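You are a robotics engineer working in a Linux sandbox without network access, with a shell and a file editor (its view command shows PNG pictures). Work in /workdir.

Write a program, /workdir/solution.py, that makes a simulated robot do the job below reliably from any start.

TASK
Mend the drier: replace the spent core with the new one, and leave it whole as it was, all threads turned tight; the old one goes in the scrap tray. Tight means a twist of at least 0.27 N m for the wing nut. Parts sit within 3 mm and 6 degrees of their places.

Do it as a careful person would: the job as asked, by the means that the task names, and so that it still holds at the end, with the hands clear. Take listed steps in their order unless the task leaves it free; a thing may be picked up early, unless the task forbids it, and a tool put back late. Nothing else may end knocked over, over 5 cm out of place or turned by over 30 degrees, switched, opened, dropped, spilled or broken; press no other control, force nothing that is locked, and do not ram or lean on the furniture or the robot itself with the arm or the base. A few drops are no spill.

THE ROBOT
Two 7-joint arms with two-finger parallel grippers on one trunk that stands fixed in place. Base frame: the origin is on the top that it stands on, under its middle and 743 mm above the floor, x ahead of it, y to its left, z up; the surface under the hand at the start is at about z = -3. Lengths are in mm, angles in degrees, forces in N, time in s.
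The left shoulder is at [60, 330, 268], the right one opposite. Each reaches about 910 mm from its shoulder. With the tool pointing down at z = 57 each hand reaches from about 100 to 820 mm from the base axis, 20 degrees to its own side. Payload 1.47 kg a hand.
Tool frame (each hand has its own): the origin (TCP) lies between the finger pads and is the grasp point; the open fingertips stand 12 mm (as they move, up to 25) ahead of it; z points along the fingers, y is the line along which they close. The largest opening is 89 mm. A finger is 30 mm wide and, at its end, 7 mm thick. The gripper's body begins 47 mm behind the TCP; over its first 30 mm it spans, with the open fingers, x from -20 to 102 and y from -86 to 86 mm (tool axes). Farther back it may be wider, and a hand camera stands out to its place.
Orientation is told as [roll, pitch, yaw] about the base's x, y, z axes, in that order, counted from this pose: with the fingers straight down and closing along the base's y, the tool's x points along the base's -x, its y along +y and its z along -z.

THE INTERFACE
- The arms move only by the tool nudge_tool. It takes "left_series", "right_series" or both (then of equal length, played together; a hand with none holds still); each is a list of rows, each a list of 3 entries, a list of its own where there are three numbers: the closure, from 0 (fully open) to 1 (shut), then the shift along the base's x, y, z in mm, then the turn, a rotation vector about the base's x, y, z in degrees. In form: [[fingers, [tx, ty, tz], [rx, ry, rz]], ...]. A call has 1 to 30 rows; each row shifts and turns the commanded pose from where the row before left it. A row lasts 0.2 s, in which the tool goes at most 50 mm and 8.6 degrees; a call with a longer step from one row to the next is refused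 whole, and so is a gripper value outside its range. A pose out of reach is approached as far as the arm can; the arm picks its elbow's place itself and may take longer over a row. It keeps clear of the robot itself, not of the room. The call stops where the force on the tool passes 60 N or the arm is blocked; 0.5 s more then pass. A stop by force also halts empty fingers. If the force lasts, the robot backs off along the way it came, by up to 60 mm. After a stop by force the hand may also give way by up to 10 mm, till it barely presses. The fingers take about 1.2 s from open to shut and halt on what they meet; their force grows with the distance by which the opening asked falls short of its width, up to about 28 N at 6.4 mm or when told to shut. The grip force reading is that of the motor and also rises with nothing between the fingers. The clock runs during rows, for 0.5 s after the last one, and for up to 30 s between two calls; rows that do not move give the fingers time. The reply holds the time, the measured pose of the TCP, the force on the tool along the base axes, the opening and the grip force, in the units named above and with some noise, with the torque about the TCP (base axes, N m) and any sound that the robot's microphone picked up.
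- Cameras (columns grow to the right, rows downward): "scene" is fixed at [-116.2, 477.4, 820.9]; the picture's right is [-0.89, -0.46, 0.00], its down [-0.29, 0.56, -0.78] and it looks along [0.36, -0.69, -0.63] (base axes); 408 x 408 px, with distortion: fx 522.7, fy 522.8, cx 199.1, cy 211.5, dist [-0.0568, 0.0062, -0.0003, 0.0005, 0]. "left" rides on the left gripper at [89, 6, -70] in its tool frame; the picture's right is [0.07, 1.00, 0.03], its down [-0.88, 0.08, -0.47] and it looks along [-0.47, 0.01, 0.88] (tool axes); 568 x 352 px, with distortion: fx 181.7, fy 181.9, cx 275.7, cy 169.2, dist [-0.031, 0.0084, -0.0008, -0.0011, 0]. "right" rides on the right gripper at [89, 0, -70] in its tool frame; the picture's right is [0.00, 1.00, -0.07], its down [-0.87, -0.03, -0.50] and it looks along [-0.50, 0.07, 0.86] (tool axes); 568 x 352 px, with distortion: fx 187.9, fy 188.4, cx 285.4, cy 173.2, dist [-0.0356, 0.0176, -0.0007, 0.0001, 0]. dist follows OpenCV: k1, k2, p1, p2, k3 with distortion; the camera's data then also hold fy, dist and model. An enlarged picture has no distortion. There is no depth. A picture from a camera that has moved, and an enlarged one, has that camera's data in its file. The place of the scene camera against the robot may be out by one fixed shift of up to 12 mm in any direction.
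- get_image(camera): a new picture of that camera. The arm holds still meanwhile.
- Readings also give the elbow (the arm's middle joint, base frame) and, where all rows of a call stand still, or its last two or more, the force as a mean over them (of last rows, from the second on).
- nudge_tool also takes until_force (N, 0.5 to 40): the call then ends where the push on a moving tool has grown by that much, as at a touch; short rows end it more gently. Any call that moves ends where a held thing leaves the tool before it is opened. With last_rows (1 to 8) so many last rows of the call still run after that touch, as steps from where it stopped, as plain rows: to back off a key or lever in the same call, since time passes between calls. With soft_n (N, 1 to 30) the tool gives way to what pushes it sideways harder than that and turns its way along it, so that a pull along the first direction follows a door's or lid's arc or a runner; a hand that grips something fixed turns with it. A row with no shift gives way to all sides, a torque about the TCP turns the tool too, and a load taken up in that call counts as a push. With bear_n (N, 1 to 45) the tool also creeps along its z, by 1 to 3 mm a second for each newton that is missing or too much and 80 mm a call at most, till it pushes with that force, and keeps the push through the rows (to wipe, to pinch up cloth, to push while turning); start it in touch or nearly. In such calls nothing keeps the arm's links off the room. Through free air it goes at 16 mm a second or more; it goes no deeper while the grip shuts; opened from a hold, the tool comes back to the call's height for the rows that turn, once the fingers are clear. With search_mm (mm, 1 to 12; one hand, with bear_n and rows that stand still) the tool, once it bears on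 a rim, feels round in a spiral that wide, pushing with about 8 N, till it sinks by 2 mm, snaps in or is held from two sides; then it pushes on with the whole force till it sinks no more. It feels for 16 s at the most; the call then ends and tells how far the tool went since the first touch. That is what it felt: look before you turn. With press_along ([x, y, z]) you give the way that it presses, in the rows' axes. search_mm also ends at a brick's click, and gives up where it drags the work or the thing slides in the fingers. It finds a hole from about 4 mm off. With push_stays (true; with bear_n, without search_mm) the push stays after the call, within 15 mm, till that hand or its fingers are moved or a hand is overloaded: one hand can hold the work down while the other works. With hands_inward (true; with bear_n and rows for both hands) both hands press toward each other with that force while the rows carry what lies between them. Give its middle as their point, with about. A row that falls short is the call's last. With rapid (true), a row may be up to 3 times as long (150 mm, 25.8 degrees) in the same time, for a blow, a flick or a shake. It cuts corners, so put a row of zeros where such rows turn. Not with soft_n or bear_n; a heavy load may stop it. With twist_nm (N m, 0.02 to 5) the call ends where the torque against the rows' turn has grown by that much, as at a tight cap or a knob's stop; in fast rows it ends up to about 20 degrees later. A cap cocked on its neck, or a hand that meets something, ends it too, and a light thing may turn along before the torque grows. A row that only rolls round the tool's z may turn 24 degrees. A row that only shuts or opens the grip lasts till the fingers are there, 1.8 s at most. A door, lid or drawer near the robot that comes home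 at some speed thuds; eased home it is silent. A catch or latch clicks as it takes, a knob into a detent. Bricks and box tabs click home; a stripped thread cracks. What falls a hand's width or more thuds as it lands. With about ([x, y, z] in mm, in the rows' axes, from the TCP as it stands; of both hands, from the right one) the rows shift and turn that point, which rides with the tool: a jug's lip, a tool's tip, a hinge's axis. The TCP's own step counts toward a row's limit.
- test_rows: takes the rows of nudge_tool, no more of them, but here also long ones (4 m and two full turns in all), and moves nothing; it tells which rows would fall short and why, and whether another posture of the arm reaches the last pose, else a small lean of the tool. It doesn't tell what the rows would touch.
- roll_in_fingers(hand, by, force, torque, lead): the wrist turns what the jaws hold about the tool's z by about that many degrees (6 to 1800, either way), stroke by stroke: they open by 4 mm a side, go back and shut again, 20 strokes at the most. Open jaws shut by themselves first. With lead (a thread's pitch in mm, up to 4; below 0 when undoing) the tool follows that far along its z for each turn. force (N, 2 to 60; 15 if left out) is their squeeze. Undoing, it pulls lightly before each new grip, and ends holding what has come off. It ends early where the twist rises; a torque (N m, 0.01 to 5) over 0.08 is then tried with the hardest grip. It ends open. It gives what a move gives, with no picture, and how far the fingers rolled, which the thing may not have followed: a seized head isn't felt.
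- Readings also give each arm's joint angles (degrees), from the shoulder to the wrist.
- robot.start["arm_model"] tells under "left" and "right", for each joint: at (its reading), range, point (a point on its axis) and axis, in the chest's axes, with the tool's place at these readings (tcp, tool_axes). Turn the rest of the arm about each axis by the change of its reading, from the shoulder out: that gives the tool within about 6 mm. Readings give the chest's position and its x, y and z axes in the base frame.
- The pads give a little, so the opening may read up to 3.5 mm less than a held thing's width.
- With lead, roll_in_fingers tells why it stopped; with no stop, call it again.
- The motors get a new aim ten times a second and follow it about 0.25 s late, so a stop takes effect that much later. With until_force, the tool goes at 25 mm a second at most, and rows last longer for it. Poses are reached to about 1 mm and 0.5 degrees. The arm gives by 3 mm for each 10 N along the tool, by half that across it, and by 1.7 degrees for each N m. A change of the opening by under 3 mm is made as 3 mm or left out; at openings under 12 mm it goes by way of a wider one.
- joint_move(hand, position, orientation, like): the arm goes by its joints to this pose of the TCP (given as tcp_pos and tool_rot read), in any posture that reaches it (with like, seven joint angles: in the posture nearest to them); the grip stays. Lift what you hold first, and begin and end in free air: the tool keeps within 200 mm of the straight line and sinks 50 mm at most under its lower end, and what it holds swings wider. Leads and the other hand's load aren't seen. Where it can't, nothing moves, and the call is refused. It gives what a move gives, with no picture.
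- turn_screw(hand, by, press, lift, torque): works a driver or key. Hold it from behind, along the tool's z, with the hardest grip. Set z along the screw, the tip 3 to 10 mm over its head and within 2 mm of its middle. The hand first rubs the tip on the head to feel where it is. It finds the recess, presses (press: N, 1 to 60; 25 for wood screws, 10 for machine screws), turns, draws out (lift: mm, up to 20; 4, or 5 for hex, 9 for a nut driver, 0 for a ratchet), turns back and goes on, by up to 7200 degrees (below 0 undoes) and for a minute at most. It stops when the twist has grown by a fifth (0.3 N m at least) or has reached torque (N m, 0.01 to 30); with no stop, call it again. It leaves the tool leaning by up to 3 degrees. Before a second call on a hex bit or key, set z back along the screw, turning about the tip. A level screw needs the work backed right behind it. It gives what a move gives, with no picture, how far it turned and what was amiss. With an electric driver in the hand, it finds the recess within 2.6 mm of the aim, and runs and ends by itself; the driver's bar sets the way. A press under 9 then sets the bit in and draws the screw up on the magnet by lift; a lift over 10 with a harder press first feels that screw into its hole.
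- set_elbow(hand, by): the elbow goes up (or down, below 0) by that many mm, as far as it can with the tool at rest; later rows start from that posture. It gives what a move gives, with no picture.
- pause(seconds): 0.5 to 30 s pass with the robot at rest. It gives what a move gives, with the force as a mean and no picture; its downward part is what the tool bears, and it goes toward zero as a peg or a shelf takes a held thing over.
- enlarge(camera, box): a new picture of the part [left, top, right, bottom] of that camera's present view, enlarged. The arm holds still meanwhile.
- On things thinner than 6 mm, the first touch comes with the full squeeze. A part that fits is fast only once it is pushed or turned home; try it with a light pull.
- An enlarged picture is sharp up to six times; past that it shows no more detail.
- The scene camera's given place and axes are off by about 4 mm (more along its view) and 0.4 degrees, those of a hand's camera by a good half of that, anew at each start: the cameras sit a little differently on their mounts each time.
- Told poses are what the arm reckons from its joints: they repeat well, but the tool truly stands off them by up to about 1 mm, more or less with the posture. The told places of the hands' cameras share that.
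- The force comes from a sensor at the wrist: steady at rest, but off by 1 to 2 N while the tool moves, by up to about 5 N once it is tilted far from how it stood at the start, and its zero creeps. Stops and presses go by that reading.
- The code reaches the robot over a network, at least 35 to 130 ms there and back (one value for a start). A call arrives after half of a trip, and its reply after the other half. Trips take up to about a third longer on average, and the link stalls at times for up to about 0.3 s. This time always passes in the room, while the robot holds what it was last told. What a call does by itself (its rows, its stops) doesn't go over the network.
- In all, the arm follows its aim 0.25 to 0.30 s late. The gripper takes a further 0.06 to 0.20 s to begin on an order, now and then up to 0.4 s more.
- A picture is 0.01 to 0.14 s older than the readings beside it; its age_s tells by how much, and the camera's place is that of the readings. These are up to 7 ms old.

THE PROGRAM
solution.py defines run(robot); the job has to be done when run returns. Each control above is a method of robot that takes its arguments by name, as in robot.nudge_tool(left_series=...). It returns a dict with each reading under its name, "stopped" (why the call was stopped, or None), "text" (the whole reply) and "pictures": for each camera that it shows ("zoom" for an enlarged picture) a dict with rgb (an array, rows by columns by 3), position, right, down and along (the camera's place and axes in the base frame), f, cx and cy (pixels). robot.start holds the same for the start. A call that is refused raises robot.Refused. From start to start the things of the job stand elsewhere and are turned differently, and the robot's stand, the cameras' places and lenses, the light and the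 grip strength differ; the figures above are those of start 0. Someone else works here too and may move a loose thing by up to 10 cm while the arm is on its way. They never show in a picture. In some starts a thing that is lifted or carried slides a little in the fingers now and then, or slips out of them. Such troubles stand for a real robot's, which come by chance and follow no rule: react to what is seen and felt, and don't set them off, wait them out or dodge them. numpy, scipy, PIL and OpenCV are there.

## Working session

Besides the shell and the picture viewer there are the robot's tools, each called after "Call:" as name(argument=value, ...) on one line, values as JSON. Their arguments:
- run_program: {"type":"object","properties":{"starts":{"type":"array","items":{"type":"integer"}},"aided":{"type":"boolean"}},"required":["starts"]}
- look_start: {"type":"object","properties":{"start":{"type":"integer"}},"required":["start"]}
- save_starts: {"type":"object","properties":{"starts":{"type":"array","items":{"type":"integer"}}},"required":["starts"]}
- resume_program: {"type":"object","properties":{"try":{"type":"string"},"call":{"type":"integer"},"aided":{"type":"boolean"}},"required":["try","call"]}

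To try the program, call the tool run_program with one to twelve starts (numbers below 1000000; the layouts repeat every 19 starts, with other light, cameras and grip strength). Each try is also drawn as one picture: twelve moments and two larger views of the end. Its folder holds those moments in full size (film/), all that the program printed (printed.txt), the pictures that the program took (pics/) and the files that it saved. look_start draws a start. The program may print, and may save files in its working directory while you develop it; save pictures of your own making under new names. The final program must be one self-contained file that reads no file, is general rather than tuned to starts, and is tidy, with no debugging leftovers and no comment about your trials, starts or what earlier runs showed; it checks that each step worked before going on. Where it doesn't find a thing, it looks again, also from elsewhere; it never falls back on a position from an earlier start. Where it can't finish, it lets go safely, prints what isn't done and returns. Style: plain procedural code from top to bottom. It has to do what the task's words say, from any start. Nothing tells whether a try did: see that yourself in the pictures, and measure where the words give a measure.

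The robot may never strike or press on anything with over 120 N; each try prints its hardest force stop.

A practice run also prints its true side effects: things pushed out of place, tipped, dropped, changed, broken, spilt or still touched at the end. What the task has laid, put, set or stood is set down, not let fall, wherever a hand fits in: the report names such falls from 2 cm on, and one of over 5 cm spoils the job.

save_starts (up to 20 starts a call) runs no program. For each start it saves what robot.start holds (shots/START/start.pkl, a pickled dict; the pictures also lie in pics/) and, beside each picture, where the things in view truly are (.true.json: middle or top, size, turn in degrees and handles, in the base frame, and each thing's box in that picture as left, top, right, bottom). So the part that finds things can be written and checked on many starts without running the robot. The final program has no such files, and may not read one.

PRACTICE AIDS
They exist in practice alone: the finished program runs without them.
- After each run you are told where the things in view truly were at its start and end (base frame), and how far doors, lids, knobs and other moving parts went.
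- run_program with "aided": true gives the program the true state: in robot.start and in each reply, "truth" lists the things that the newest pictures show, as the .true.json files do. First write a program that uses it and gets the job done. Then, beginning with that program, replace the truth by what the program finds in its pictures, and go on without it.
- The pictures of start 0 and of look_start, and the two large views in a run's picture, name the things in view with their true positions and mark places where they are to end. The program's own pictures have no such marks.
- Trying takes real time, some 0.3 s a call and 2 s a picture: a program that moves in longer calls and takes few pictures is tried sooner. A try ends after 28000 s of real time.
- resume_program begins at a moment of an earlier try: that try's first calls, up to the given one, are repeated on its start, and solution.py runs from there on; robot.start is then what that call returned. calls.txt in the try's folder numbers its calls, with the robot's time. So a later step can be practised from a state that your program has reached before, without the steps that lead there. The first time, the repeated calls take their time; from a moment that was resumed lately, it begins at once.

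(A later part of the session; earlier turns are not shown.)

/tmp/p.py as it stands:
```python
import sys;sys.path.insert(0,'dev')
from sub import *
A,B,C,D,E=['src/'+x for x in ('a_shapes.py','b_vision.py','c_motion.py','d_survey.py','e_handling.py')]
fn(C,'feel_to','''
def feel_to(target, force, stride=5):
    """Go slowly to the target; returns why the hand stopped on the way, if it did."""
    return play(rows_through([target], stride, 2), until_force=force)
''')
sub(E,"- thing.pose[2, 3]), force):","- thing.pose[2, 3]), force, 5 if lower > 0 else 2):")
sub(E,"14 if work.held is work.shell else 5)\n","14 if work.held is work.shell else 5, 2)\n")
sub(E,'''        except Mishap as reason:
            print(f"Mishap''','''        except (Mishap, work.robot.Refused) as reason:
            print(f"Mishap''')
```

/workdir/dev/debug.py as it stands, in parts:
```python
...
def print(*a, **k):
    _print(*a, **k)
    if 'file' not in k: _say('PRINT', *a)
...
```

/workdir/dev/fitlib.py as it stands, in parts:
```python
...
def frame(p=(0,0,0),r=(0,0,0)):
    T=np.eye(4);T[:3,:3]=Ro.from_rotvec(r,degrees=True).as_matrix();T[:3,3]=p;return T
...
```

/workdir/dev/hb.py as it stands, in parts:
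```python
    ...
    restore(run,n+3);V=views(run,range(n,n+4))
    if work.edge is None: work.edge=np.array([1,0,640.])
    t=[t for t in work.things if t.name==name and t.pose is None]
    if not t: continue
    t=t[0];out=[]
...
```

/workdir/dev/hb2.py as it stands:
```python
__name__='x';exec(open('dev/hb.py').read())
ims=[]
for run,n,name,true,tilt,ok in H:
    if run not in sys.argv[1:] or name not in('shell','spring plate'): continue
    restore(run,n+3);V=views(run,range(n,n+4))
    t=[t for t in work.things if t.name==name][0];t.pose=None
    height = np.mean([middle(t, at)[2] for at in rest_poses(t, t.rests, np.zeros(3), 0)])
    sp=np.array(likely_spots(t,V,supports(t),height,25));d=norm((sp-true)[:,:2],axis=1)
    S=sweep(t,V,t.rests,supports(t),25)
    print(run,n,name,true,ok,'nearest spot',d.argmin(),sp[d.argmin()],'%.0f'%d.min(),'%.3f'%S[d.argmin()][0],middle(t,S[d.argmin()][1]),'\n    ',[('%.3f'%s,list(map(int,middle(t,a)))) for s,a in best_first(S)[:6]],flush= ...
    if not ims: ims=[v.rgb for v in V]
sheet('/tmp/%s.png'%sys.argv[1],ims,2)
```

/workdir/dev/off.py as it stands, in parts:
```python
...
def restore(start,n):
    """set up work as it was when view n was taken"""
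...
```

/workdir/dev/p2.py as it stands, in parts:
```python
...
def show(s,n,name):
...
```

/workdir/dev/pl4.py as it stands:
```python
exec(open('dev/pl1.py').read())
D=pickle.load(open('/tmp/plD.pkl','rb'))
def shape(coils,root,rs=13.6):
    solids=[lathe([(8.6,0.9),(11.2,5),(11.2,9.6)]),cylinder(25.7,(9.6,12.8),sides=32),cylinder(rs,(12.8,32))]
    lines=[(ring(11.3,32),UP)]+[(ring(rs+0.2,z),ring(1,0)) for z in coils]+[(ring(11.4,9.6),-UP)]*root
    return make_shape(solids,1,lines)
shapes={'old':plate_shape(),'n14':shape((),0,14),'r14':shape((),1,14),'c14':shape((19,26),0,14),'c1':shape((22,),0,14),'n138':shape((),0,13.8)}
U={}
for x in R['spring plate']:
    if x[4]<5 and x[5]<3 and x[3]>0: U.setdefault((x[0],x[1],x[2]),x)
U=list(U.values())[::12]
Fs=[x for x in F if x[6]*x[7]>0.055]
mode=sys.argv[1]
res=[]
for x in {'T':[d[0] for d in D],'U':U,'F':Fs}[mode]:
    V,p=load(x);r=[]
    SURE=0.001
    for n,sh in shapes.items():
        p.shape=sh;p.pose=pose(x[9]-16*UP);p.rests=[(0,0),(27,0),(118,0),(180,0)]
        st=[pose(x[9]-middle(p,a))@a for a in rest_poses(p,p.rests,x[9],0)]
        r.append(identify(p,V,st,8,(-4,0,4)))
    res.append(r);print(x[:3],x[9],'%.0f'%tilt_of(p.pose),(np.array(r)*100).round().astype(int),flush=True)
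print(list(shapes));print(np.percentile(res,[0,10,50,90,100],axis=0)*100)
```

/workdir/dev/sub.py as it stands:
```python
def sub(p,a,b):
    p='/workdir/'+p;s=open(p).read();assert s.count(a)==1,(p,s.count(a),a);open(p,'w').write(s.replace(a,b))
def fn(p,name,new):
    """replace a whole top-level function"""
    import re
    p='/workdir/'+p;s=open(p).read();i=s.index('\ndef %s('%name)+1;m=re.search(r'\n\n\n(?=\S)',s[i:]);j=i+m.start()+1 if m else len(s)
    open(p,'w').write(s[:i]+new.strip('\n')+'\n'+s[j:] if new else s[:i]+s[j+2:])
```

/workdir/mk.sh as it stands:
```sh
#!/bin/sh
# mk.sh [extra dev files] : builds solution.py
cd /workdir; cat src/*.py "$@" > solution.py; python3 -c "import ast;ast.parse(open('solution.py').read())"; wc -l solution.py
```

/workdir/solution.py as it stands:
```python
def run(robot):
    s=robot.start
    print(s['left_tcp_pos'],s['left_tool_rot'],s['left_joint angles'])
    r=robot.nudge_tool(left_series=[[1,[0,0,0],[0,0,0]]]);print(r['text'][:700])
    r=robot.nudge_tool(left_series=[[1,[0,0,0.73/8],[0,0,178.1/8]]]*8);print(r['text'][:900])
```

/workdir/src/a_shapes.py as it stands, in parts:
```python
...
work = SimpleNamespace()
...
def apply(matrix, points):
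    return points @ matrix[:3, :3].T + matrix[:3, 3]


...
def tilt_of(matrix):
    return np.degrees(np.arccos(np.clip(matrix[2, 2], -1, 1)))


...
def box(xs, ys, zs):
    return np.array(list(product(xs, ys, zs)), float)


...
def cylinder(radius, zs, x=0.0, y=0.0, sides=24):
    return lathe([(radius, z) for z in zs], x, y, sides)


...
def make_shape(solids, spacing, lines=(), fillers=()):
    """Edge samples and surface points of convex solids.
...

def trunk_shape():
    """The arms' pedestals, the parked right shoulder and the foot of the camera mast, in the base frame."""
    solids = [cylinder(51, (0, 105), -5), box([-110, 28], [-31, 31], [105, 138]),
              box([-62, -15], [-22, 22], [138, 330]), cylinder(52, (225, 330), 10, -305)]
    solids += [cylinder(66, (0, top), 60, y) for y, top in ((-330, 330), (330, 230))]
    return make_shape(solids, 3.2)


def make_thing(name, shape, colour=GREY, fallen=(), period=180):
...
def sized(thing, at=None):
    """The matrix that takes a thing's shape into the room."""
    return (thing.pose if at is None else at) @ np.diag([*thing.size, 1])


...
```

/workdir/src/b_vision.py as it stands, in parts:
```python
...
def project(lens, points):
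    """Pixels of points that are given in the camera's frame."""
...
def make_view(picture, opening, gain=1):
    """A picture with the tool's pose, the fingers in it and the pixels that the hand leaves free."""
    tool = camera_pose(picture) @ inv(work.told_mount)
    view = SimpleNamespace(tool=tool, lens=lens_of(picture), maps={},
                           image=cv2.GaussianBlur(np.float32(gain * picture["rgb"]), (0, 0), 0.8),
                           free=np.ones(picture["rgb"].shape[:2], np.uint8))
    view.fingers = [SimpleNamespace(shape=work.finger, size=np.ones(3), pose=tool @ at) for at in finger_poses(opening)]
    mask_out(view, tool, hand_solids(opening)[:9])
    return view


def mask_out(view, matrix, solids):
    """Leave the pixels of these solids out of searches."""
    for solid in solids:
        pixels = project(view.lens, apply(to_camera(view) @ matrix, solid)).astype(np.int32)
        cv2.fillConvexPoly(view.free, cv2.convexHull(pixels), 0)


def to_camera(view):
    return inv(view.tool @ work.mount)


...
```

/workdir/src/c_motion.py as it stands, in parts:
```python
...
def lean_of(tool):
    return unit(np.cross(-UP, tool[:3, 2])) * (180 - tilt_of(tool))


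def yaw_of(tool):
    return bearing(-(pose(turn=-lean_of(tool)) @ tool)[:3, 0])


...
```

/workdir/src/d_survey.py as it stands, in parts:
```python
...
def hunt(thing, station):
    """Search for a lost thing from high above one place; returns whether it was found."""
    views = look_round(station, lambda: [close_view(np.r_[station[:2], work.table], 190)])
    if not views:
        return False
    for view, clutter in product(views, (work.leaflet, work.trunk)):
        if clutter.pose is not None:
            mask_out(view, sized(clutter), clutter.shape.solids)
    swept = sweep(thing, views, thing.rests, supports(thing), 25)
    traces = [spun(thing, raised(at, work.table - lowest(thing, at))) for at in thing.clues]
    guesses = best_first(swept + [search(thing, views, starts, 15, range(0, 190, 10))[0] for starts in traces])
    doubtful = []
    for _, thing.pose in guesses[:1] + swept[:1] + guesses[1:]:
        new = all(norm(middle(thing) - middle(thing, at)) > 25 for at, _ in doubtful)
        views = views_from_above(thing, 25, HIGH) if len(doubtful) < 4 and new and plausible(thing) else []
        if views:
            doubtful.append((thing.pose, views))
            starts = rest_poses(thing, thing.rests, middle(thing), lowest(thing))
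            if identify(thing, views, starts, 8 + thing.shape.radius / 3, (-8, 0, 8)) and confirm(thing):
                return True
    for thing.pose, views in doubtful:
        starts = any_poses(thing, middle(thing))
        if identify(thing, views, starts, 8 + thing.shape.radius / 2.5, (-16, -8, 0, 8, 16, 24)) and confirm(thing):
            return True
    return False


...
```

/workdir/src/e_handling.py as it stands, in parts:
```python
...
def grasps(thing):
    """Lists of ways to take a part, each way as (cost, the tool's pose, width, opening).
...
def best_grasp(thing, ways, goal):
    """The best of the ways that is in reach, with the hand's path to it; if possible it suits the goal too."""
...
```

View /tmp/a.png

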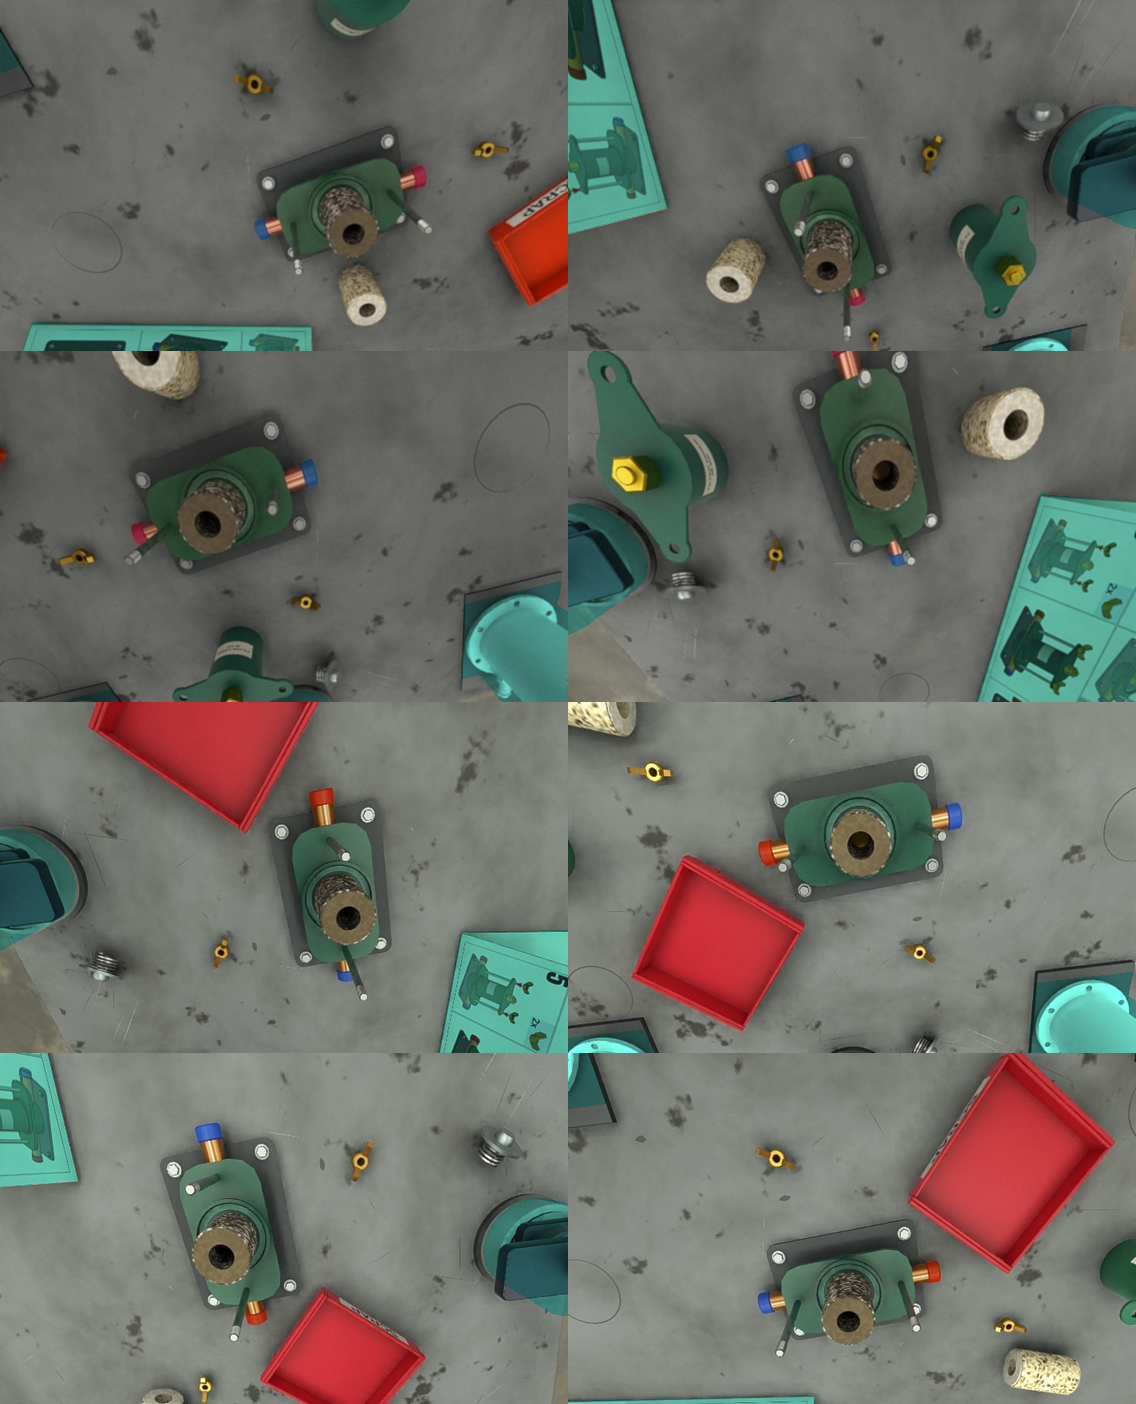

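```bash
cd /workdir; cat > /tmp/e.py <<'E'
exec(open('dev/sub.py').read())
fn('src/a_shapes.py','trunk_shape','''def trunk_shape():
    """The arms' pedestals, the parked right shoulder and the foot of the camera mast, in the base frame."""
    solids = [cylinder(56, (-14, 0), -5), cylinder(51, (0, 105), -5), box([-110, 28], [-31, 31], [105, 138]),
              box([-62, -15], [-22, 22], [138, 330]), cylinder(52, (225, 330), 10, -305)]
    for y, top in (-330, 330), (330, 230):
        solids += [box([-6, 126], [y - 76, y + 76], [-14, 0]), cylinder(66, (0, top), 60, y)]
    return make_shape(solids, 3.2)
''')
sub('src/d_survey.py','''    for view, clutter in product(views, (work.leaflet, work.trunk)):
        if clutter.pose is not None:
            mask_out(view, sized(clutter), clutter.shape.solids)
''','''    for view, clutter in product(views, (work.leaflet, work.trunk)):
        if clutter.pose is not None:
            mask_out(view, sized(clutter), clutter.shape.solids, 4)
''')
fn('src/b_vision.py','mask_out','''def mask_out(view, matrix, solids, margin=0):
    """Leave these solids, and a margin of pixels round them, out of searches."""
    for solid in solids:
        pixels = project(view.lens, apply(to_camera(view) @ matrix, solid))
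        pixels = np.vstack([pixels + shift for shift in product((-margin, margin), repeat=2)])
        cv2.fillConvexPoly(view.free, cv2.convexHull(pixels.astype(np.int32)), 0)
''')
sub('dev/hb2.py','''    t=[t for''','''    if work.edge is None: work.edge=np.array([1,0,640.])
    for v,c in product(V,(work.leaflet,work.trunk)): mask_out(v,sized(c),c.shape.solids,4)
    t=[t for''')
sub('dev/hb2.py',"('shell','spring plate')","('spring plate',)")
E
python3 /tmp/e.py; python3 dev/hb2.py 035_start12 020_start4 022_start11 > /tmp/0.txt 2>&1 & python3 dev/hb2.py 035_start4 022_start20 035_start11 > /tmp/1.txt 2>&1; wait; cat /tmp/0.txt /tmp/1.txt
```

```text
020_start4 59 spring plate [176. -78.  11.] False nearest spot 0 [176.  -80.   -9.5] 2 0.137 [176.  -78.    7.7] 
     [('0.169', [446, 43, 87]), ('0.154', [154, -318, 10]), ('0.154', [446, 41, 87]), ('0.137', [176, -78, 7]), ('0.133', [134, 188, 10]), ('0.120', [120, 172, 10])]
020_start4 69 spring plate [176. -78.  11.] False nearest spot 0 [176.  -80.   -9.5] 2 0.136 [174.  -78.    7.7] 
     [('0.200', [444, 43, 89]), ('0.186', [446, 43, 87]), ('0.153', [128, 182, 10]), ('0.139', [154, -312, 10]), ('0.136', [174, -78, 7]), ('0.131', [176, -76, 7])]
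020_start4 79 spring plate [176. -78.  11.] False nearest spot 2 [176.  -80.   -9.5] 2 0.168 [176.  -80.   10.8] 
     [('0.168', [176, -80, 10]), ('0.160', [148, 86, 10]), ('0.155', [148, 86, 10]), ('0.139', [184, 64, 10]), ('0.126', [322, -65, 57]), ('0.119', [338, -142, 7])]
020_start4 127 spring plate [129. -35.  10.] True nearest spot 2 [128.  -40.   -9.5] 5 0.193 [130.  -36.   10.8] 
     [('0.193', [130, -36, 10]), ('0.131', [319, -48, 57]), ('0.129', [456, 222, 7]), ('0.128', [144, 196, 10]), ('0.124', [318, -58, 55]), ('0.122', [148, 90, 10])]
020_start4 145 spring plate [129. -35.  10.] False nearest spot 2 [136.  -40.   -9.5] 9 0.187 [130.  -36.   10.8] 
     [('0.187', [130, -36, 10]), ('0.135', [321, -52, 57]), ('0.134', [458, 218, 7]), ('0.133', [144, 192, 10]), ('0.125', [321, -52, 57]), ('0.120', [150, 88, 10])]
020_start4 155 spring plate [129. -35.  10.] True nearest spot 4 [136.  -40.   -9.5] 9 0.191 [130.  -36.   10.8] 
     [('0.191', [130, -36, 10]), ('0.160', [158, -318, 10]), ('0.143', [122, 172, 10]), ('0.131', [436, 234, 10]), ('0.118', [306, -46, 10]), ('0.114', [460, 222, 10])]
022_start11 57 spring plate [ 62. -79.   7.] True nearest spot 1 [ 72.  -80.   -9.1] 10 0.499 [ 62.  -80.    4.7] 
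     [('0.499', [62, -80, 4]), ('0.247', [324, 62, 9]), ('0.236', [276, 62, 9]), ('0.233', [326, 64, 9]), ('0.143', [236, 64, 9]), ('0.126', [424, 30, 9])]
022_start11 152 spring plate [474. 218.   9.] True nearest spot 0 [480.  224.   -9.1] 8 0.185 [474.  218.    6.6] 
     [('0.191', [472, 218, 6]), ('0.185', [474, 218, 6]), ('0.144', [318, -116, 9]), ('0.141', [293, -51, 12]), ('0.129', [382, -84, 9]), ('0.121', [158, -292, 9])]
035_start12 57 spring plate [ 73. -57.  15.] False nearest spot 5 [ 72.  -64.   -3.4] 7 0.128 [ 74.  -56.   15.9] 
     [('0.192', [439, 13, 89]), ('0.182', [439, 13, 89]), ('0.131', [74, -57, 15]), ('0.128', [74, -56, 15]), ('0.125', [322, 2, 60]), ('0.122', [158, -288, 15])]
035_start12 69 spring plate [ 73. -57.  15.] True nearest spot 5 [ 72.  -64.   -3.4] 7 0.142 [ 76.  -58.   15.9] 
     [('0.223', [440, 13, 89]), ('0.222', [440, 13, 89]), ('0.210', [440, 13, 89]), ('0.142', [76, -58, 15]), ('0.122', [314, 6, 60]), ('0.118', [326, -3, 60])]
035_start12 99 spring plate [ 73. -57.  15.] True nearest spot 7 [216.  -48.   -3.4] 143 0.124 [198.  -44.   15.9] 
     [('0.229', [444, 15, 89]), ('0.223', [446, 16, 89]), ('0.223', [446, 15, 89]), ('0.200', [470, 206, 15]), ('0.189', [484, 216, 15]), ('0.124', [198, -44, 15])]
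022_start20 99 spring plate [514.  95.  14.] True nearest spot 1 [520.   88.   -1.9] 9 0.438 [514.   94.   13.1] 
     [('0.448', [514, 94, 13]), ('0.438', [514, 94, 13]), ('0.317', [510, 100, 15]), ('0.287', [514, 92, 13]), ('0.181', [220, -38, 18]), ('0.173', [248, -86, 18])]
022_start20 123 spring plate [359.  43.  21.] False nearest spot 0 [360.   40.   -1.9] 3 0.121 [358.   44.   18.4] 
     [('0.154', [173, -73, 137]), ('0.148', [179, -68, 62]), ('0.145', [179, -73, 62]), ('0.121', [358, 44, 18]), ('0.113', [350, 268, 15]), ('0.111', [250, -106, 18])]
022_start20 137 spring plate [359.  43.  21.] False nearest spot 0 [363.3  41.2   1.8] 5 0.123 [363.3  39.2  16.8] 
     [('0.187', [169, -72, 138]), ('0.186', [171, -75, 139]), ('0.181', [171, -75, 139]), ('0.179', [171, -73, 139]), ('0.131', [179, -73, 64]), ('0.123', [363, 39, 16])]
022_start20 151 spring plate [359.  43.  21.] False nearest spot 6 [360.   48.   -1.9] 5 0.096 [364.   44.   13.1] 
     [('0.202', [166, -76, 137]), ('0.189', [169, -79, 139]), ('0.188', [167, -77, 137]), ('0.184', [334, -4, 18]), ('0.174', [169, -74, 138]), ('0.173', [298, -6, 18])]
035_start11 57 spring plate [ 83. -61.   7.] True nearest spot 3 [ 88.  -64.   -9.2] 6 0.494 [ 82.  -60.    4.6] 
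     [('0.494', [82, -60, 4]), ('0.236', [310, 64, 9]), ('0.224', [280, 64, 9]), ('0.130', [388, -92, 6]), ('0.126', [424, 36, 9]), ('0.114', [218, 192, 9])]
035_start4 59 spring plate [  47. -108.   11.] True nearest spot 4 [  48.  -112.    -9.8] 4 0.131 [  46.  -110.    10.5] 
     [('0.170', [445, 43, 87]), ('0.159', [447, 42, 87]), ('0.151', [162, -324, 10]), ('0.149', [162, -324, 10]), ('0.131', [46, -110, 10]), ('0.116', [418, 140, 10])]
035_start4 105 spring plate [  47. -108.   11.] False nearest spot 4 [288.   24.   -9.8] 275 0.109 [298.   22.    7.4] 
     [('0.155', [347, -34, 54]), ('0.109', [298, 22, 7]), ('0.097', [487, 199, 44]), ('0.096', [362, 58, 10]), ('0.094', [469, 163, 43]), ('0.091', [488, 203, 52])]
035_start4 117 spring plate [  47. -108.   11.] False nearest spot 4 [  48.  -112.    -9.8] 4 0.142 [  46.  -110.    10.5] 
     [('0.169', [156, -318, 10]), ('0.157', [464, 162, 7]), ('0.153', [120, 172, 10]), ('0.142', [46, -110, 10]), ('0.139', [438, 188, 10]), ('0.137', [142, 196, 10])]
```

```bash
cd /workdir; sed -i 's/len(doubtful) < 4/len(doubtful) < 5/' src/d_survey.py; sed -i "s/^shapes=.*/shapes={'src':plate_shape()}/; s/^    SURE=0.001//" dev/pl4.py; (python3 dev/pl4.py T | tail -n 6 | tr '\n' ' '; python3 dev/pl4.py U | tail -n 6| tr '\n' ' ';  python3 dev/pl4.py F | grep -v "\[0\]$") > /tmp/1.txt 2>&1 & sed '/^show(/,$d' dev/p2.py > /tmp/p.py; cat >> /tmp/p.py <<'E'
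restore('035_start14',51)
work.nut=[n for n in work.nuts if tilt_of(n.pose)>50][0]
show('035_start14',51,'nut')
restore('035_start14',51);t=work.nut
for i in range(4):
    b=next(filter(None,(best_grasp(t,w,None) for w in grasps(t))),None);tool=b[1][-1];t.tried_grasps.append(tool)
    print('  cost %.0f'%b[0],tool[:3,3],'yaw %.0f lean'%yaw_of(tool),lean_of(tool)[:2],'w %.1f open %.1f'%b[2:])
restore('035_start4',50);t=work.fresh
for i in range(4):
    b=next(filter(None,(best_grasp(t,w,None) for w in grasps(t))),None);tool=b[1][-1];t.tried_grasps.append(tool)
    print('  core cost %.0f'%b[0],tool[:3,3],'yaw %.0f lean'%yaw_of(tool),lean_of(tool)[:2],'w %.1f open %.1f'%b[2:])
t=work.shell
for i in range(4):
    b=next(filter(None,(best_grasp(t,w,None) for w in grasps(t))),None);tool=b[1][-1];t.tried_grasps.append(tool)
    print('  shell cost %.0f'%b[0],tool[:3,3],'yaw %.0f lean'%yaw_of(tool),lean_of(tool)[:2],'w %.1f open %.1f'%b[2:])
E
python3 /tmp/p.py; wait; cat /tmp/1.txt
```

```text
035_start14 51 wing nut [204.9  16.3   5. ] foot 5.1 yaw 73.3 tilt 90.5 size [95.6 95.6 95.6]
  cost 780 [197.4  18.6  23.5] yaw -17 lean [ -5.8 -19.2] w 40.2 open 50.2 grip [-1.   0.  20.1] cpu 9.7
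   laid cost 90 wing nut [445.  175.    4.4] foot 4.4 yaw 140.3 tilt 90.0 size [95.6 95.6 95.6] lean [ 15.8 -13.1]
  cost 56 [450.5 181.6  23.2] yaw -130 lean [-19.2  16. ] w 40.2 open 58.2 grip [ 0.2 -0.  20.6] cpu 1.4
   laid cost 27 wing nut [445.  175.    8.8] foot -3.7 yaw 0.0 tilt 4.0 size [95.6 95.6 95.6] lean [-61.   -0.3]
  cost 780 [197.4  18.6  23.5] yaw -17 lean [ -5.8 -19.2] w 40.2 open 50.2
  cost 809 [197.4  18.6  23.5] yaw 163 lean [ -5.8 -19.2] w 40.2 open 50.2
  cost 1105 [206.3  21.2  24.9] yaw 73 lean [-28.7   8.6] w 25.2 open 43.2
  cost 1172 [207.6  16.6  23. ] yaw -47 lean [-10.9 -10.3] w 39.9 open 57.9
  core cost 1 [450.6  44.9  67. ] yaw 74 lean [-0.   0.3] w 51.4 open 69.4
  core cost 13 [450.6  44.9  67. ] yaw -156 lean [-0.   0.3] w 51.4 open 69.4
  core cost 26 [450.6  44.9  67. ] yaw -16 lean [-0.   0.3] w 51.4 open 69.4
  core cost 72 [450.6  44.9  67. ] yaw -86 lean [-0.   0.3] w 51.4 open 69.4
  shell cost 8 [356.1 295.4 133.4] yaw -170 lean [-0.1 -0.1] w 22.8 open 40.8
  shell cost 17 [356.1 295.4 133.4] yaw 10 lean [-0.1 -0.1] w 22.8 open 40.8
  shell cost 236 [365.8 297.1 137.8] yaw -170 lean [-4.3 23.5] w 22.8 open 40.8
  shell cost 245 [346.4 293.6 137.7] yaw 10 lean [  4.1 -23.7] w 22.8 open 40.8
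['src'] [[ 8.1]  [12. ]  [16.2]  [37.5]  [49.9]] ['src'] [[24.4]  [28.3]  [31.3]  [34.4]  [39.1]] ('020_start12', 159, 160) [492.7 114.9  71.6] 177 [17]
('020_start12', 161, 162) [492.5 113.3  70.3] 179 [14]
('020_start4', 83, 84) [ 472.  -186.    10.2] 112 [8]
['src']
[[ 0. ]
 [ 0. ]
 [ 0. ]
 [ 0. ]
 [17.2]]
```

```bash
cd /workdir; ./mk.sh && python3 dev/lint.py; awk 'length>120{print FILENAME": "FNR}' solution.py; cp -r src old/src_v9; ./mk.sh dev/debug.py dev/drop.py; ls -d runs/035_* | sed 's/.*start//' | tr '\n' ' '; cat /tmp/pl.txt; cat dev/plans.py
```

```text
1768 solution.py
unused top ['run'] dups []
attrs never read set()
1901 solution.py
1 11 12 14 15 2 4 5 6 7 8 9 {1:[('spring plate',1,'rise',25),('new core',1,'rise',60)],
 2:[('spent core',1,'rise',60),('shell',2,'rise',90)],
 6:[('wing nut',1,'across',0.3),('spring plate',2,'rise',80)],
 7:[('shell',1,'across',0.1),('wing nut',3,'rise',90)],
 8:[('spent core',1,'across',0.3),('spring plate',2,'across',0.6)],
 9:[('new core',1,'rise',40),('wing nut',4,'rise',110)],
 12:[('spring plate',1,'across',0.25),('shell',2,'rise',60)],
 14:[('wing nut',2,'across',0.25),('new core',1,'across',0.4)],
 15:[('spent core',1,'rise',30),('spring plate',2,'rise',100)],
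 5:[('shell',1,'across',0.3)],
 11:[('spring plate',1,'across',0.5)],
 4:[('spring plate',1,'across',0.2),('spent core',1,'across',0.6)]}
import pickle,sys,re,numpy as np
plans=eval(open(sys.argv[1]).read());out={}
for s,p in plans.items():
    st=pickle.load(open('/workdir/shots/%d/start.pkl'%s,'rb'))
    out[tuple(st['left_tcp_pos'])+tuple(st['right_tcp_pos'])]=p
t=open('/workdir/dev/drop.py').read()
t=re.sub(r'_PLANS = \{.*\}\n','_PLANS = %r\n'%out,t,count=1);open('/workdir/dev/drop.py','w').write(t);print(list(plans))
```

```bash
cd /workdir; cat > /tmp/pl.txt <<'E'
{4:[('spring plate',1,'across',0.2),('spent core',1,'across',0.6)],
 5:[('shell',1,'across',0.3)],
 14:[('wing nut',2,'across',0.25),('new core',1,'across',0.4)],
 12:[('spring plate',1,'across',0.25)],
 0:[('spring plate',1,'across',0.35),('wing nut',3,'across',0.5)],
 3:[('spring plate',2,'across',0.4),('wing nut',1,'across',0.15)],
 10:[('shell',1,'rise',100),('spring plate',2,'across',0.75)],
 13:[('new core',1,'across',0.7),('wing nut',4,'across',0.8)],
 16:[('shell',2,'across',0.3)],
 17:[('spent core',1,'across',0.15),('spring plate',1,'across',0.7)],
 18:[('wing nut',2,'across',0.6),('shell',1,'across',0.7)],
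 1:[('spring plate',1,'across',0.15),('new core',1,'across',0.2)]}
E
python3 dev/plans.py /tmp/pl.txt; ./mk.sh dev/debug.py dev/drop.py
```

```text
[4, 5, 14, 12, 0, 3, 10, 13, 16, 17, 18, 1]
1901 solution.py
```

Call:
run_program(starts=[4,5,14,12,0,3,10,13,16,17,18,1], aided=true)

```text
start 4: the program ran to its end; ended at 1519 s after 960 calls; force stops 0; side effects: none; picture: runs/037_start4/film.png
truly, at the start (base frame, mm): new core middle [450.0, 45.0, 33.0], turned 167.0 degrees; drier shell middle [335.0, -53.0, 103.0], turned -86.0 degrees; wing nut middle [331.0, 7.0, 160.0], turned 7.0 degrees; wing nut middle [340.0, -113.0, 160.0], turned -86.0 degrees; scrap tray top [228.0, 129.0, -5.0], turned -40.0 degrees; scrap tray middle [228.0, 129.0, 9.0], turned -40.0 degrees
truly, at the end (base frame, mm): drier shell middle [336.0, -53.0, 103.0], turned -86.0 degrees; wing nut middle [331.0, 7.0, 160.0], turned -44.0 degrees; wing nut middle [340.0, -113.0, 160.0], turned 98.0 degrees; spent core middle [230.0, 128.0, 37.0], turned -81.0 degrees; scrap tray top [228.0, 129.0, -5.0], turned -40.0 degrees; scrap tray middle [228.0, 129.0, 10.0], turned -40.0 degrees
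Mishap: the spring plate has slipped.
Mishap: the spent core has slipped.
Mishap: the spring plate has slipped.
Mishap: the wing nut is not where it was.
The drier is mended.

start 5: the program ran to its end; ended at 1454 s after 879 calls; force stops 0; side effects: none; picture: runs/037_start5/film.png
truly, at the start (base frame, mm): new core middle [121.0, -25.0, 34.0], turned 81.0 degrees; drier shell middle [278.0, -36.0, 106.0], turned -86.0 degrees; wing nut middle [274.0, 25.0, 166.0], turned -102.0 degrees; wing nut middle [282.0, -98.0, 166.0], turned 42.0 degrees; scrap tray top [304.0, 218.0, -5.0], turned -71.0 degrees; leaflet middle [534.0, -202.0, 126.0], turned -76.0 degrees; scrap tray middle [304.0, 218.0, 9.0], turned -71.0 degrees
truly, at the end (base frame, mm): drier shell middle [278.0, -37.0, 106.0], turned 93.0 degrees; wing nut middle [274.0, 25.0, 164.0], turned 55.0 degrees; wing nut middle [282.0, -98.0, 164.0], turned -14.0 degrees; leaflet middle [535.0, -202.0, 126.0], turned -76.0 degrees
Mishap: the shell has slipped.
Mishap: the shell has slipped.
The drier is mended.

start 14: the program ran to its end; ended at 1803 s after 1104 calls; force stops 0; side effects: none; picture: runs/037_start14/film.png
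truly, at the start (base frame, mm): new core middle [100.0, -42.0, 38.0], turned 151.0 degrees; drier shell middle [254.0, -97.0, 108.0], turned -92.0 degrees; wing nut middle [256.0, -37.0, 164.0], turned -92.0 degrees; wing nut middle [252.0, -156.0, 165.0], turned -69.0 degrees; scrap tray top [262.0, 138.0, 1.0], turned -106.0 degrees; leaflet middle [420.0, -275.0, 131.0], turned -93.0 degrees; scrap tray middle [262.0, 138.0, 14.0], turned -106.0 degrees
truly, at the end (base frame, mm): drier shell middle [254.0, -97.0, 108.0], turned -92.0 degrees; wing nut middle [256.0, -37.0, 164.0], turned 92.0 degrees; wing nut middle [252.0, -156.0, 164.0], turned -34.0 degrees; spent core middle [258.0, 137.0, 42.0], turned -80.0 degrees; scrap tray top [262.0, 139.0, 1.0], turned -106.0 degrees; leaflet middle [420.0, -275.0, 131.0], turned -93.0 degrees
Mishap: the wing nut has slipped.
Mishap: the new core has slipped.
Mishap: the wing nut has slipped.
Mishap: the wing nut is not where it was.
The drier is mended.

start 12: the program ran to its end; ended at 1362 s after 860 calls; force stops 0; side effects: none; picture: runs/037_start12/film.png
truly, at the start (base frame, mm): new core middle [445.0, 14.0, 36.0], turned 29.0 degrees; drier shell middle [325.0, 8.0, 104.0], turned -86.0 degrees; wing nut middle [321.0, 66.0, 158.0], turned -86.0 degrees; wing nut middle [329.0, -50.0, 159.0], turned -78.0 degrees; scrap tray top [445.0, 299.0, 0.0], turned -63.0 degrees; leaflet middle [534.0, -286.0, 123.0], turned -107.0 degrees; scrap tray middle [445.0, 299.0, 13.0], turned -63.0 degrees
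truly, at the end (base frame, mm): drier shell middle [326.0, 8.0, 104.0], turned -86.0 degrees; wing nut middle [321.0, 66.0, 158.0], turned 159.0 degrees; wing nut middle [329.0, -50.0, 158.0], turned 62.0 degrees; spent core middle [447.0, 295.0, 40.0], turned -80.0 degrees; scrap tray top [445.0, 299.0, 0.0], turned -63.0 degrees
Mishap: the spring plate has slipped.
Mishap: the wing nut has slipped.
The drier is mended.

start 0: the program ran to its end; ended at 1330 s after 803 calls; force stops 0; side effects: none; picture: runs/037_start0/film.png
truly, at the start (base frame, mm): new core middle [240.0, -201.0, 40.0], turned 95.0 degrees; drier shell middle [255.0, -23.0, 113.0], turned -87.0 degrees; wing nut middle [252.0, 40.0, 174.0], turned -100.0 degrees; wing nut middle [259.0, -85.0, 173.0], turned -148.0 degrees; scrap tray top [348.0, 160.0, 1.0], turned -83.0 degrees; leaflet middle [592.0, -225.0, 129.0], turned -90.0 degrees; scrap tray middle [348.0, 160.0, 14.0], turned -83.0 degrees
truly, at the end (base frame, mm): drier shell middle [256.0, -24.0, 113.0], turned -87.0 degrees; wing nut middle [252.0, 40.0, 172.0], turned 106.0 degrees; wing nut middle [259.0, -85.0, 172.0], turned -80.0 degrees; spent core middle [348.0, 156.0, 44.0], turned -80.0 degrees; scrap tray top [348.0, 160.0, 1.0], turned -83.0 degrees; scrap tray middle [348.0, 160.0, 14.0], turned -83.0 degrees
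Mishap: the wing nut has slipped.
Mishap: the wing nut has slipped.
Mishap: the spring plate has slipped.
The drier is mended.

start 3: the program ran to its end; ended at 510 s after 1005 calls; force stops 0; side effects: svc nut1 is still touched; picture: runs/037_start3/film.png
truly, at the start (base frame, mm): new core middle [333.0, -217.0, 39.0], turned -5.0 degrees; drier shell middle [347.0, -80.0, 110.0], turned -83.0 degrees; wing nut middle [340.0, -21.0, 167.0], turned -65.0 degrees; wing nut middle [354.0, -140.0, 166.0], turned -83.0 degrees; scrap tray top [431.0, 183.0, 2.0], turned -74.0 degrees; scrap tray middle [431.0, 183.0, 15.0], turned -74.0 degrees
truly, at the end (base frame, mm): new core middle [333.0, -217.0, 39.0], turned -5.0 degrees; drier shell middle [347.0, -80.0, 110.0], turned -83.0 degrees; wing nut middle [142.0, -331.0, 6.0], turned -165.0 degrees; scrap tray top [431.0, 183.0, 2.0], turned -74.0 degrees
Mishap: the wing nut has slipped.
Mishap: the fingers have missed the wing nut.
Mishap: the hand has fallen short of its target.
Mishap: the hand has fallen short of its target.
Mishap: the hand has fallen short of its target.
Mishap: the hand has fallen short of its target.
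Mishap: the hand has fallen short of its target.
Mishap: the hand has fallen short of its target.
Mishap: the hand has fallen short of its target.
Mishap: the hand has fallen short of its target.
Mishap: the hand has fallen short of its target.
Mishap: the hand has fallen short of its target.
Mishap: the hand has fallen short of its target.
Mishap: the hand has fallen short of its target.
Mishap: the hand has fallen short of its target.
Stopped: the job does not get on. Not done: set a wing nut aside; take a wing nut off; set the shell aside; set the spring plate aside; put the spent core in the scrap tray; put the new core in its place; put the spring plate in its place; put the shell in its place; put a wing nut on; tighten a wing nut; put a wing nut on; tighten a wing nut.
The hand may not be clear: the hand has fallen short of its target.

start 10: the program ran to its end; ended at 1522 s after 945 calls; force stops 0; side effects: none; picture: runs/037_start10/film.png
truly, at the start (base frame, mm): new core middle [46.0, -218.0, 39.0], turned -98.0 degrees; drier shell middle [152.0, -111.0, 110.0], turned -97.0 degrees; wing nut middle [159.0, -52.0, 166.0], turned -97.0 degrees; wing nut middle [144.0, -171.0, 168.0], turned 113.0 degrees; scrap tray top [138.0, 148.0, 1.0], turned -66.0 degrees; leaflet middle [380.0, -367.0, 124.0], turned -117.0 degrees; scrap tray middle [138.0, 148.0, 15.0], turned -66.0 degrees
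truly, at the end (base frame, mm): drier shell middle [153.0, -112.0, 110.0], turned -97.0 degrees; wing nut middle [159.0, -52.0, 166.0], turned -56.0 degrees; wing nut middle [144.0, -171.0, 166.0], turned -93.0 degrees; spent core middle [140.0, 146.0, 43.0], turned -99.0 degrees; scrap tray top [138.0, 148.0, 1.0], turned -66.0 degrees; leaflet middle [380.0, -367.0, 124.0], turned -117.0 degrees
Mishap: the shell has slipped.
Mishap: the spring plate has slipped.
Mishap: the spring plate is not where it was.
The drier is mended.

start 13: the program ran to its end; ended at 1299 s after 837 calls; force stops 0; side effects: none; picture: runs/037_start13/film.png
truly, at the start (base frame, mm): new core middle [147.0, -220.0, 32.0], turned -79.0 degrees; drier shell middle [282.0, -25.0, 100.0], turned -94.0 degrees; wing nut middle [285.0, 32.0, 154.0], turned -94.0 degrees; wing nut middle [278.0, -83.0, 154.0], turned -94.0 degrees; scrap tray top [444.0, 176.0, -3.0], turned -100.0 degrees
truly, at the end (base frame, mm): new core middle [282.0, -25.0, 72.0], turned -18.0 degrees; spring plate middle [282.0, -24.0, 119.0], turned -95.0 degrees; drier shell middle [282.0, -26.0, 100.0], turned -94.0 degrees; wing nut middle [285.0, 32.0, 154.0], turned -152.0 degrees; wing nut middle [278.0, -83.0, 154.0], turned 150.0 degrees; spent core middle [444.0, 178.0, 36.0], turned -79.0 degrees; scrap tray top [444.0, 176.0, -3.0], turned -100.0 degrees
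Mishap: the new core has slipped.
Mishap: the wing nut has slipped.
The drier is mended.

start 16: the program ran to its end; ended at 1143 s after 700 calls; force stops 0; side effects: none; picture: runs/037_start16/film.png
truly, at the start (base frame, mm): new core middle [259.0, -305.0, 35.0], turned -72.0 degrees; drier shell middle [275.0, -93.0, 108.0], turned -91.0 degrees; wing nut middle [277.0, -31.0, 168.0], turned -133.0 degrees; wing nut middle [274.0, -154.0, 165.0], turned -91.0 degrees; scrap tray top [334.0, 187.0, -3.0], turned -94.0 degrees; leaflet middle [533.0, -299.0, 130.0], turned -97.0 degrees; scrap tray middle [334.0, 187.0, 11.0], turned -94.0 degrees
truly, at the end (base frame, mm): drier shell middle [276.0, -93.0, 108.0], turned -91.0 degrees; wing nut middle [277.0, -31.0, 165.0], turned -109.0 degrees; wing nut middle [274.0, -154.0, 165.0], turned -135.0 degrees; spent core middle [333.0, 186.0, 39.0], turned -80.0 degrees; scrap tray top [334.0, 187.0, -3.0], turned -94.0 degrees
Mishap: the shell has slipped.
The drier is mended.

start 17: the program ran to its end; ended at 1140 s after 616 calls; force stops 0; side effects: none; picture: runs/037_start17/film.png
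truly, at the start (base frame, mm): new core middle [393.0, -138.0, 38.0], turned 68.0 degrees; drier shell middle [216.0, -118.0, 109.0], turned -85.0 degrees; wing nut middle [211.0, -58.0, 168.0], turned 124.0 degrees; wing nut middle [221.0, -179.0, 165.0], turned -85.0 degrees; scrap tray top [367.0, 108.0, 0.0], turned -59.0 degrees; scrap tray middle [367.0, 108.0, 14.0], turned -59.0 degrees
truly, at the end (base frame, mm): new core middle [400.0, -137.0, 38.0], turned 65.0 degrees; spring plate middle [286.0, 26.0, 12.0], turned -99.0 degrees; drier shell middle [476.0, -35.0, 67.0], turned -80.0 degrees; wing nut middle [221.0, 70.0, 8.0], turned -120.0 degrees; wing nut middle [130.0, 39.0, 8.0], turned -120.0 degrees; spent core middle [193.0, -551.0, 23.0], turned -112.0 degrees; scrap tray top [368.0, 109.0, 0.0], turned -58.0 degrees; scrap tray middle [368.0, 109.0, 14.0], turned -58.0 degrees
Mishap: the spring plate has slipped.
Mishap: the spent core has slipped.
Stopped: cannot find the spent core. Not done: put the spent core in the scrap tray; put the new core in its place; put the spring plate in its place; put the shell in its place; put a wing nut on; tighten a wing nut; put a wing nut on; tighten a wing nut.

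start 18: the program ran to its end; ended at 1178 s after 732 calls; force stops 0; side effects: none; picture: runs/037_start18/film.png
truly, at the start (base frame, mm): new core middle [458.0, -107.0, 31.0], turned 72.0 degrees; drier shell middle [305.0, -125.0, 102.0], turned -94.0 degrees; wing nut middle [309.0, -65.0, 158.0], turned 148.0 degrees; wing nut middle [300.0, -184.0, 157.0], turned -94.0 degrees; scrap tray top [223.0, 170.0, -6.0], turned -104.0 degrees; leaflet middle [463.0, -528.0, 131.0], turned -108.0 degrees; scrap tray middle [223.0, 170.0, 7.0], turned -104.0 degrees
truly, at the end (base frame, mm): drier shell middle [305.0, -125.0, 102.0], turned -94.0 degrees; wing nut middle [309.0, -65.0, 157.0], turned 140.0 degrees; wing nut middle [300.0, -184.0, 157.0], turned 89.0 degrees; spent core middle [223.0, 171.0, 35.0], turned -80.0 degrees; scrap tray top [223.0, 170.0, -6.0], turned -104.0 degrees; leaflet middle [463.0, -528.0, 131.0], turned -108.0 degrees
Mishap: the wing nut has slipped.
Mishap: the shell has slipped.
The drier is mended.

start 1: the program ran to its end; ended at 1909 s after 1253 calls; force stops 3, the hardest at 79 N; side effects: none; picture: runs/037_start1/film.png
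truly, at the start (base frame, mm): new core middle [63.0, -168.0, 39.0], turned -174.0 degrees; drier shell middle [167.0, -75.0, 110.0], turned -84.0 degrees; wing nut middle [161.0, -15.0, 167.0], turned -84.0 degrees; wing nut middle [173.0, -135.0, 167.0], turned -84.0 degrees; scrap tray top [312.0, 83.0, 1.0], turned -92.0 degrees; leaflet middle [433.0, -306.0, 126.0], turned -80.0 degrees; scrap tray middle [312.0, 83.0, 15.0], turned -92.0 degrees
truly, at the end (base frame, mm): drier shell middle [167.0, -75.0, 110.0], turned -85.0 degrees; wing nut middle [161.0, -15.0, 167.0], turned 153.0 degrees; wing nut middle [173.0, -135.0, 167.0], turned -81.0 degrees; spent core middle [314.0, 80.0, 43.0], turned -80.0 degrees; scrap tray top [312.0, 83.0, 1.0], turned -92.0 degrees; leaflet middle [433.0, -306.0, 126.0], turned -80.0 degrees
Mishap: the spring plate has slipped.
Mishap: the new core has slipped.
Mishap: the hand was stopped in row 11 (left hand): the force on the tool passed its limit at 60 N (the readings are from after the stop); the commanded pose is now the measured one.
Mishap: the hand was stopped in row 11 (left hand): the force on the tool passed its limit at 79 N (the readings are from after the stop); the commanded pose is now the measured one.
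Mishap: the hand was stopped in row 11 (left hand): the force on the tool passed its limit at 60 N (the readings are from after the stop); the commanded pose is now the measured one.
The drier is mended.
```

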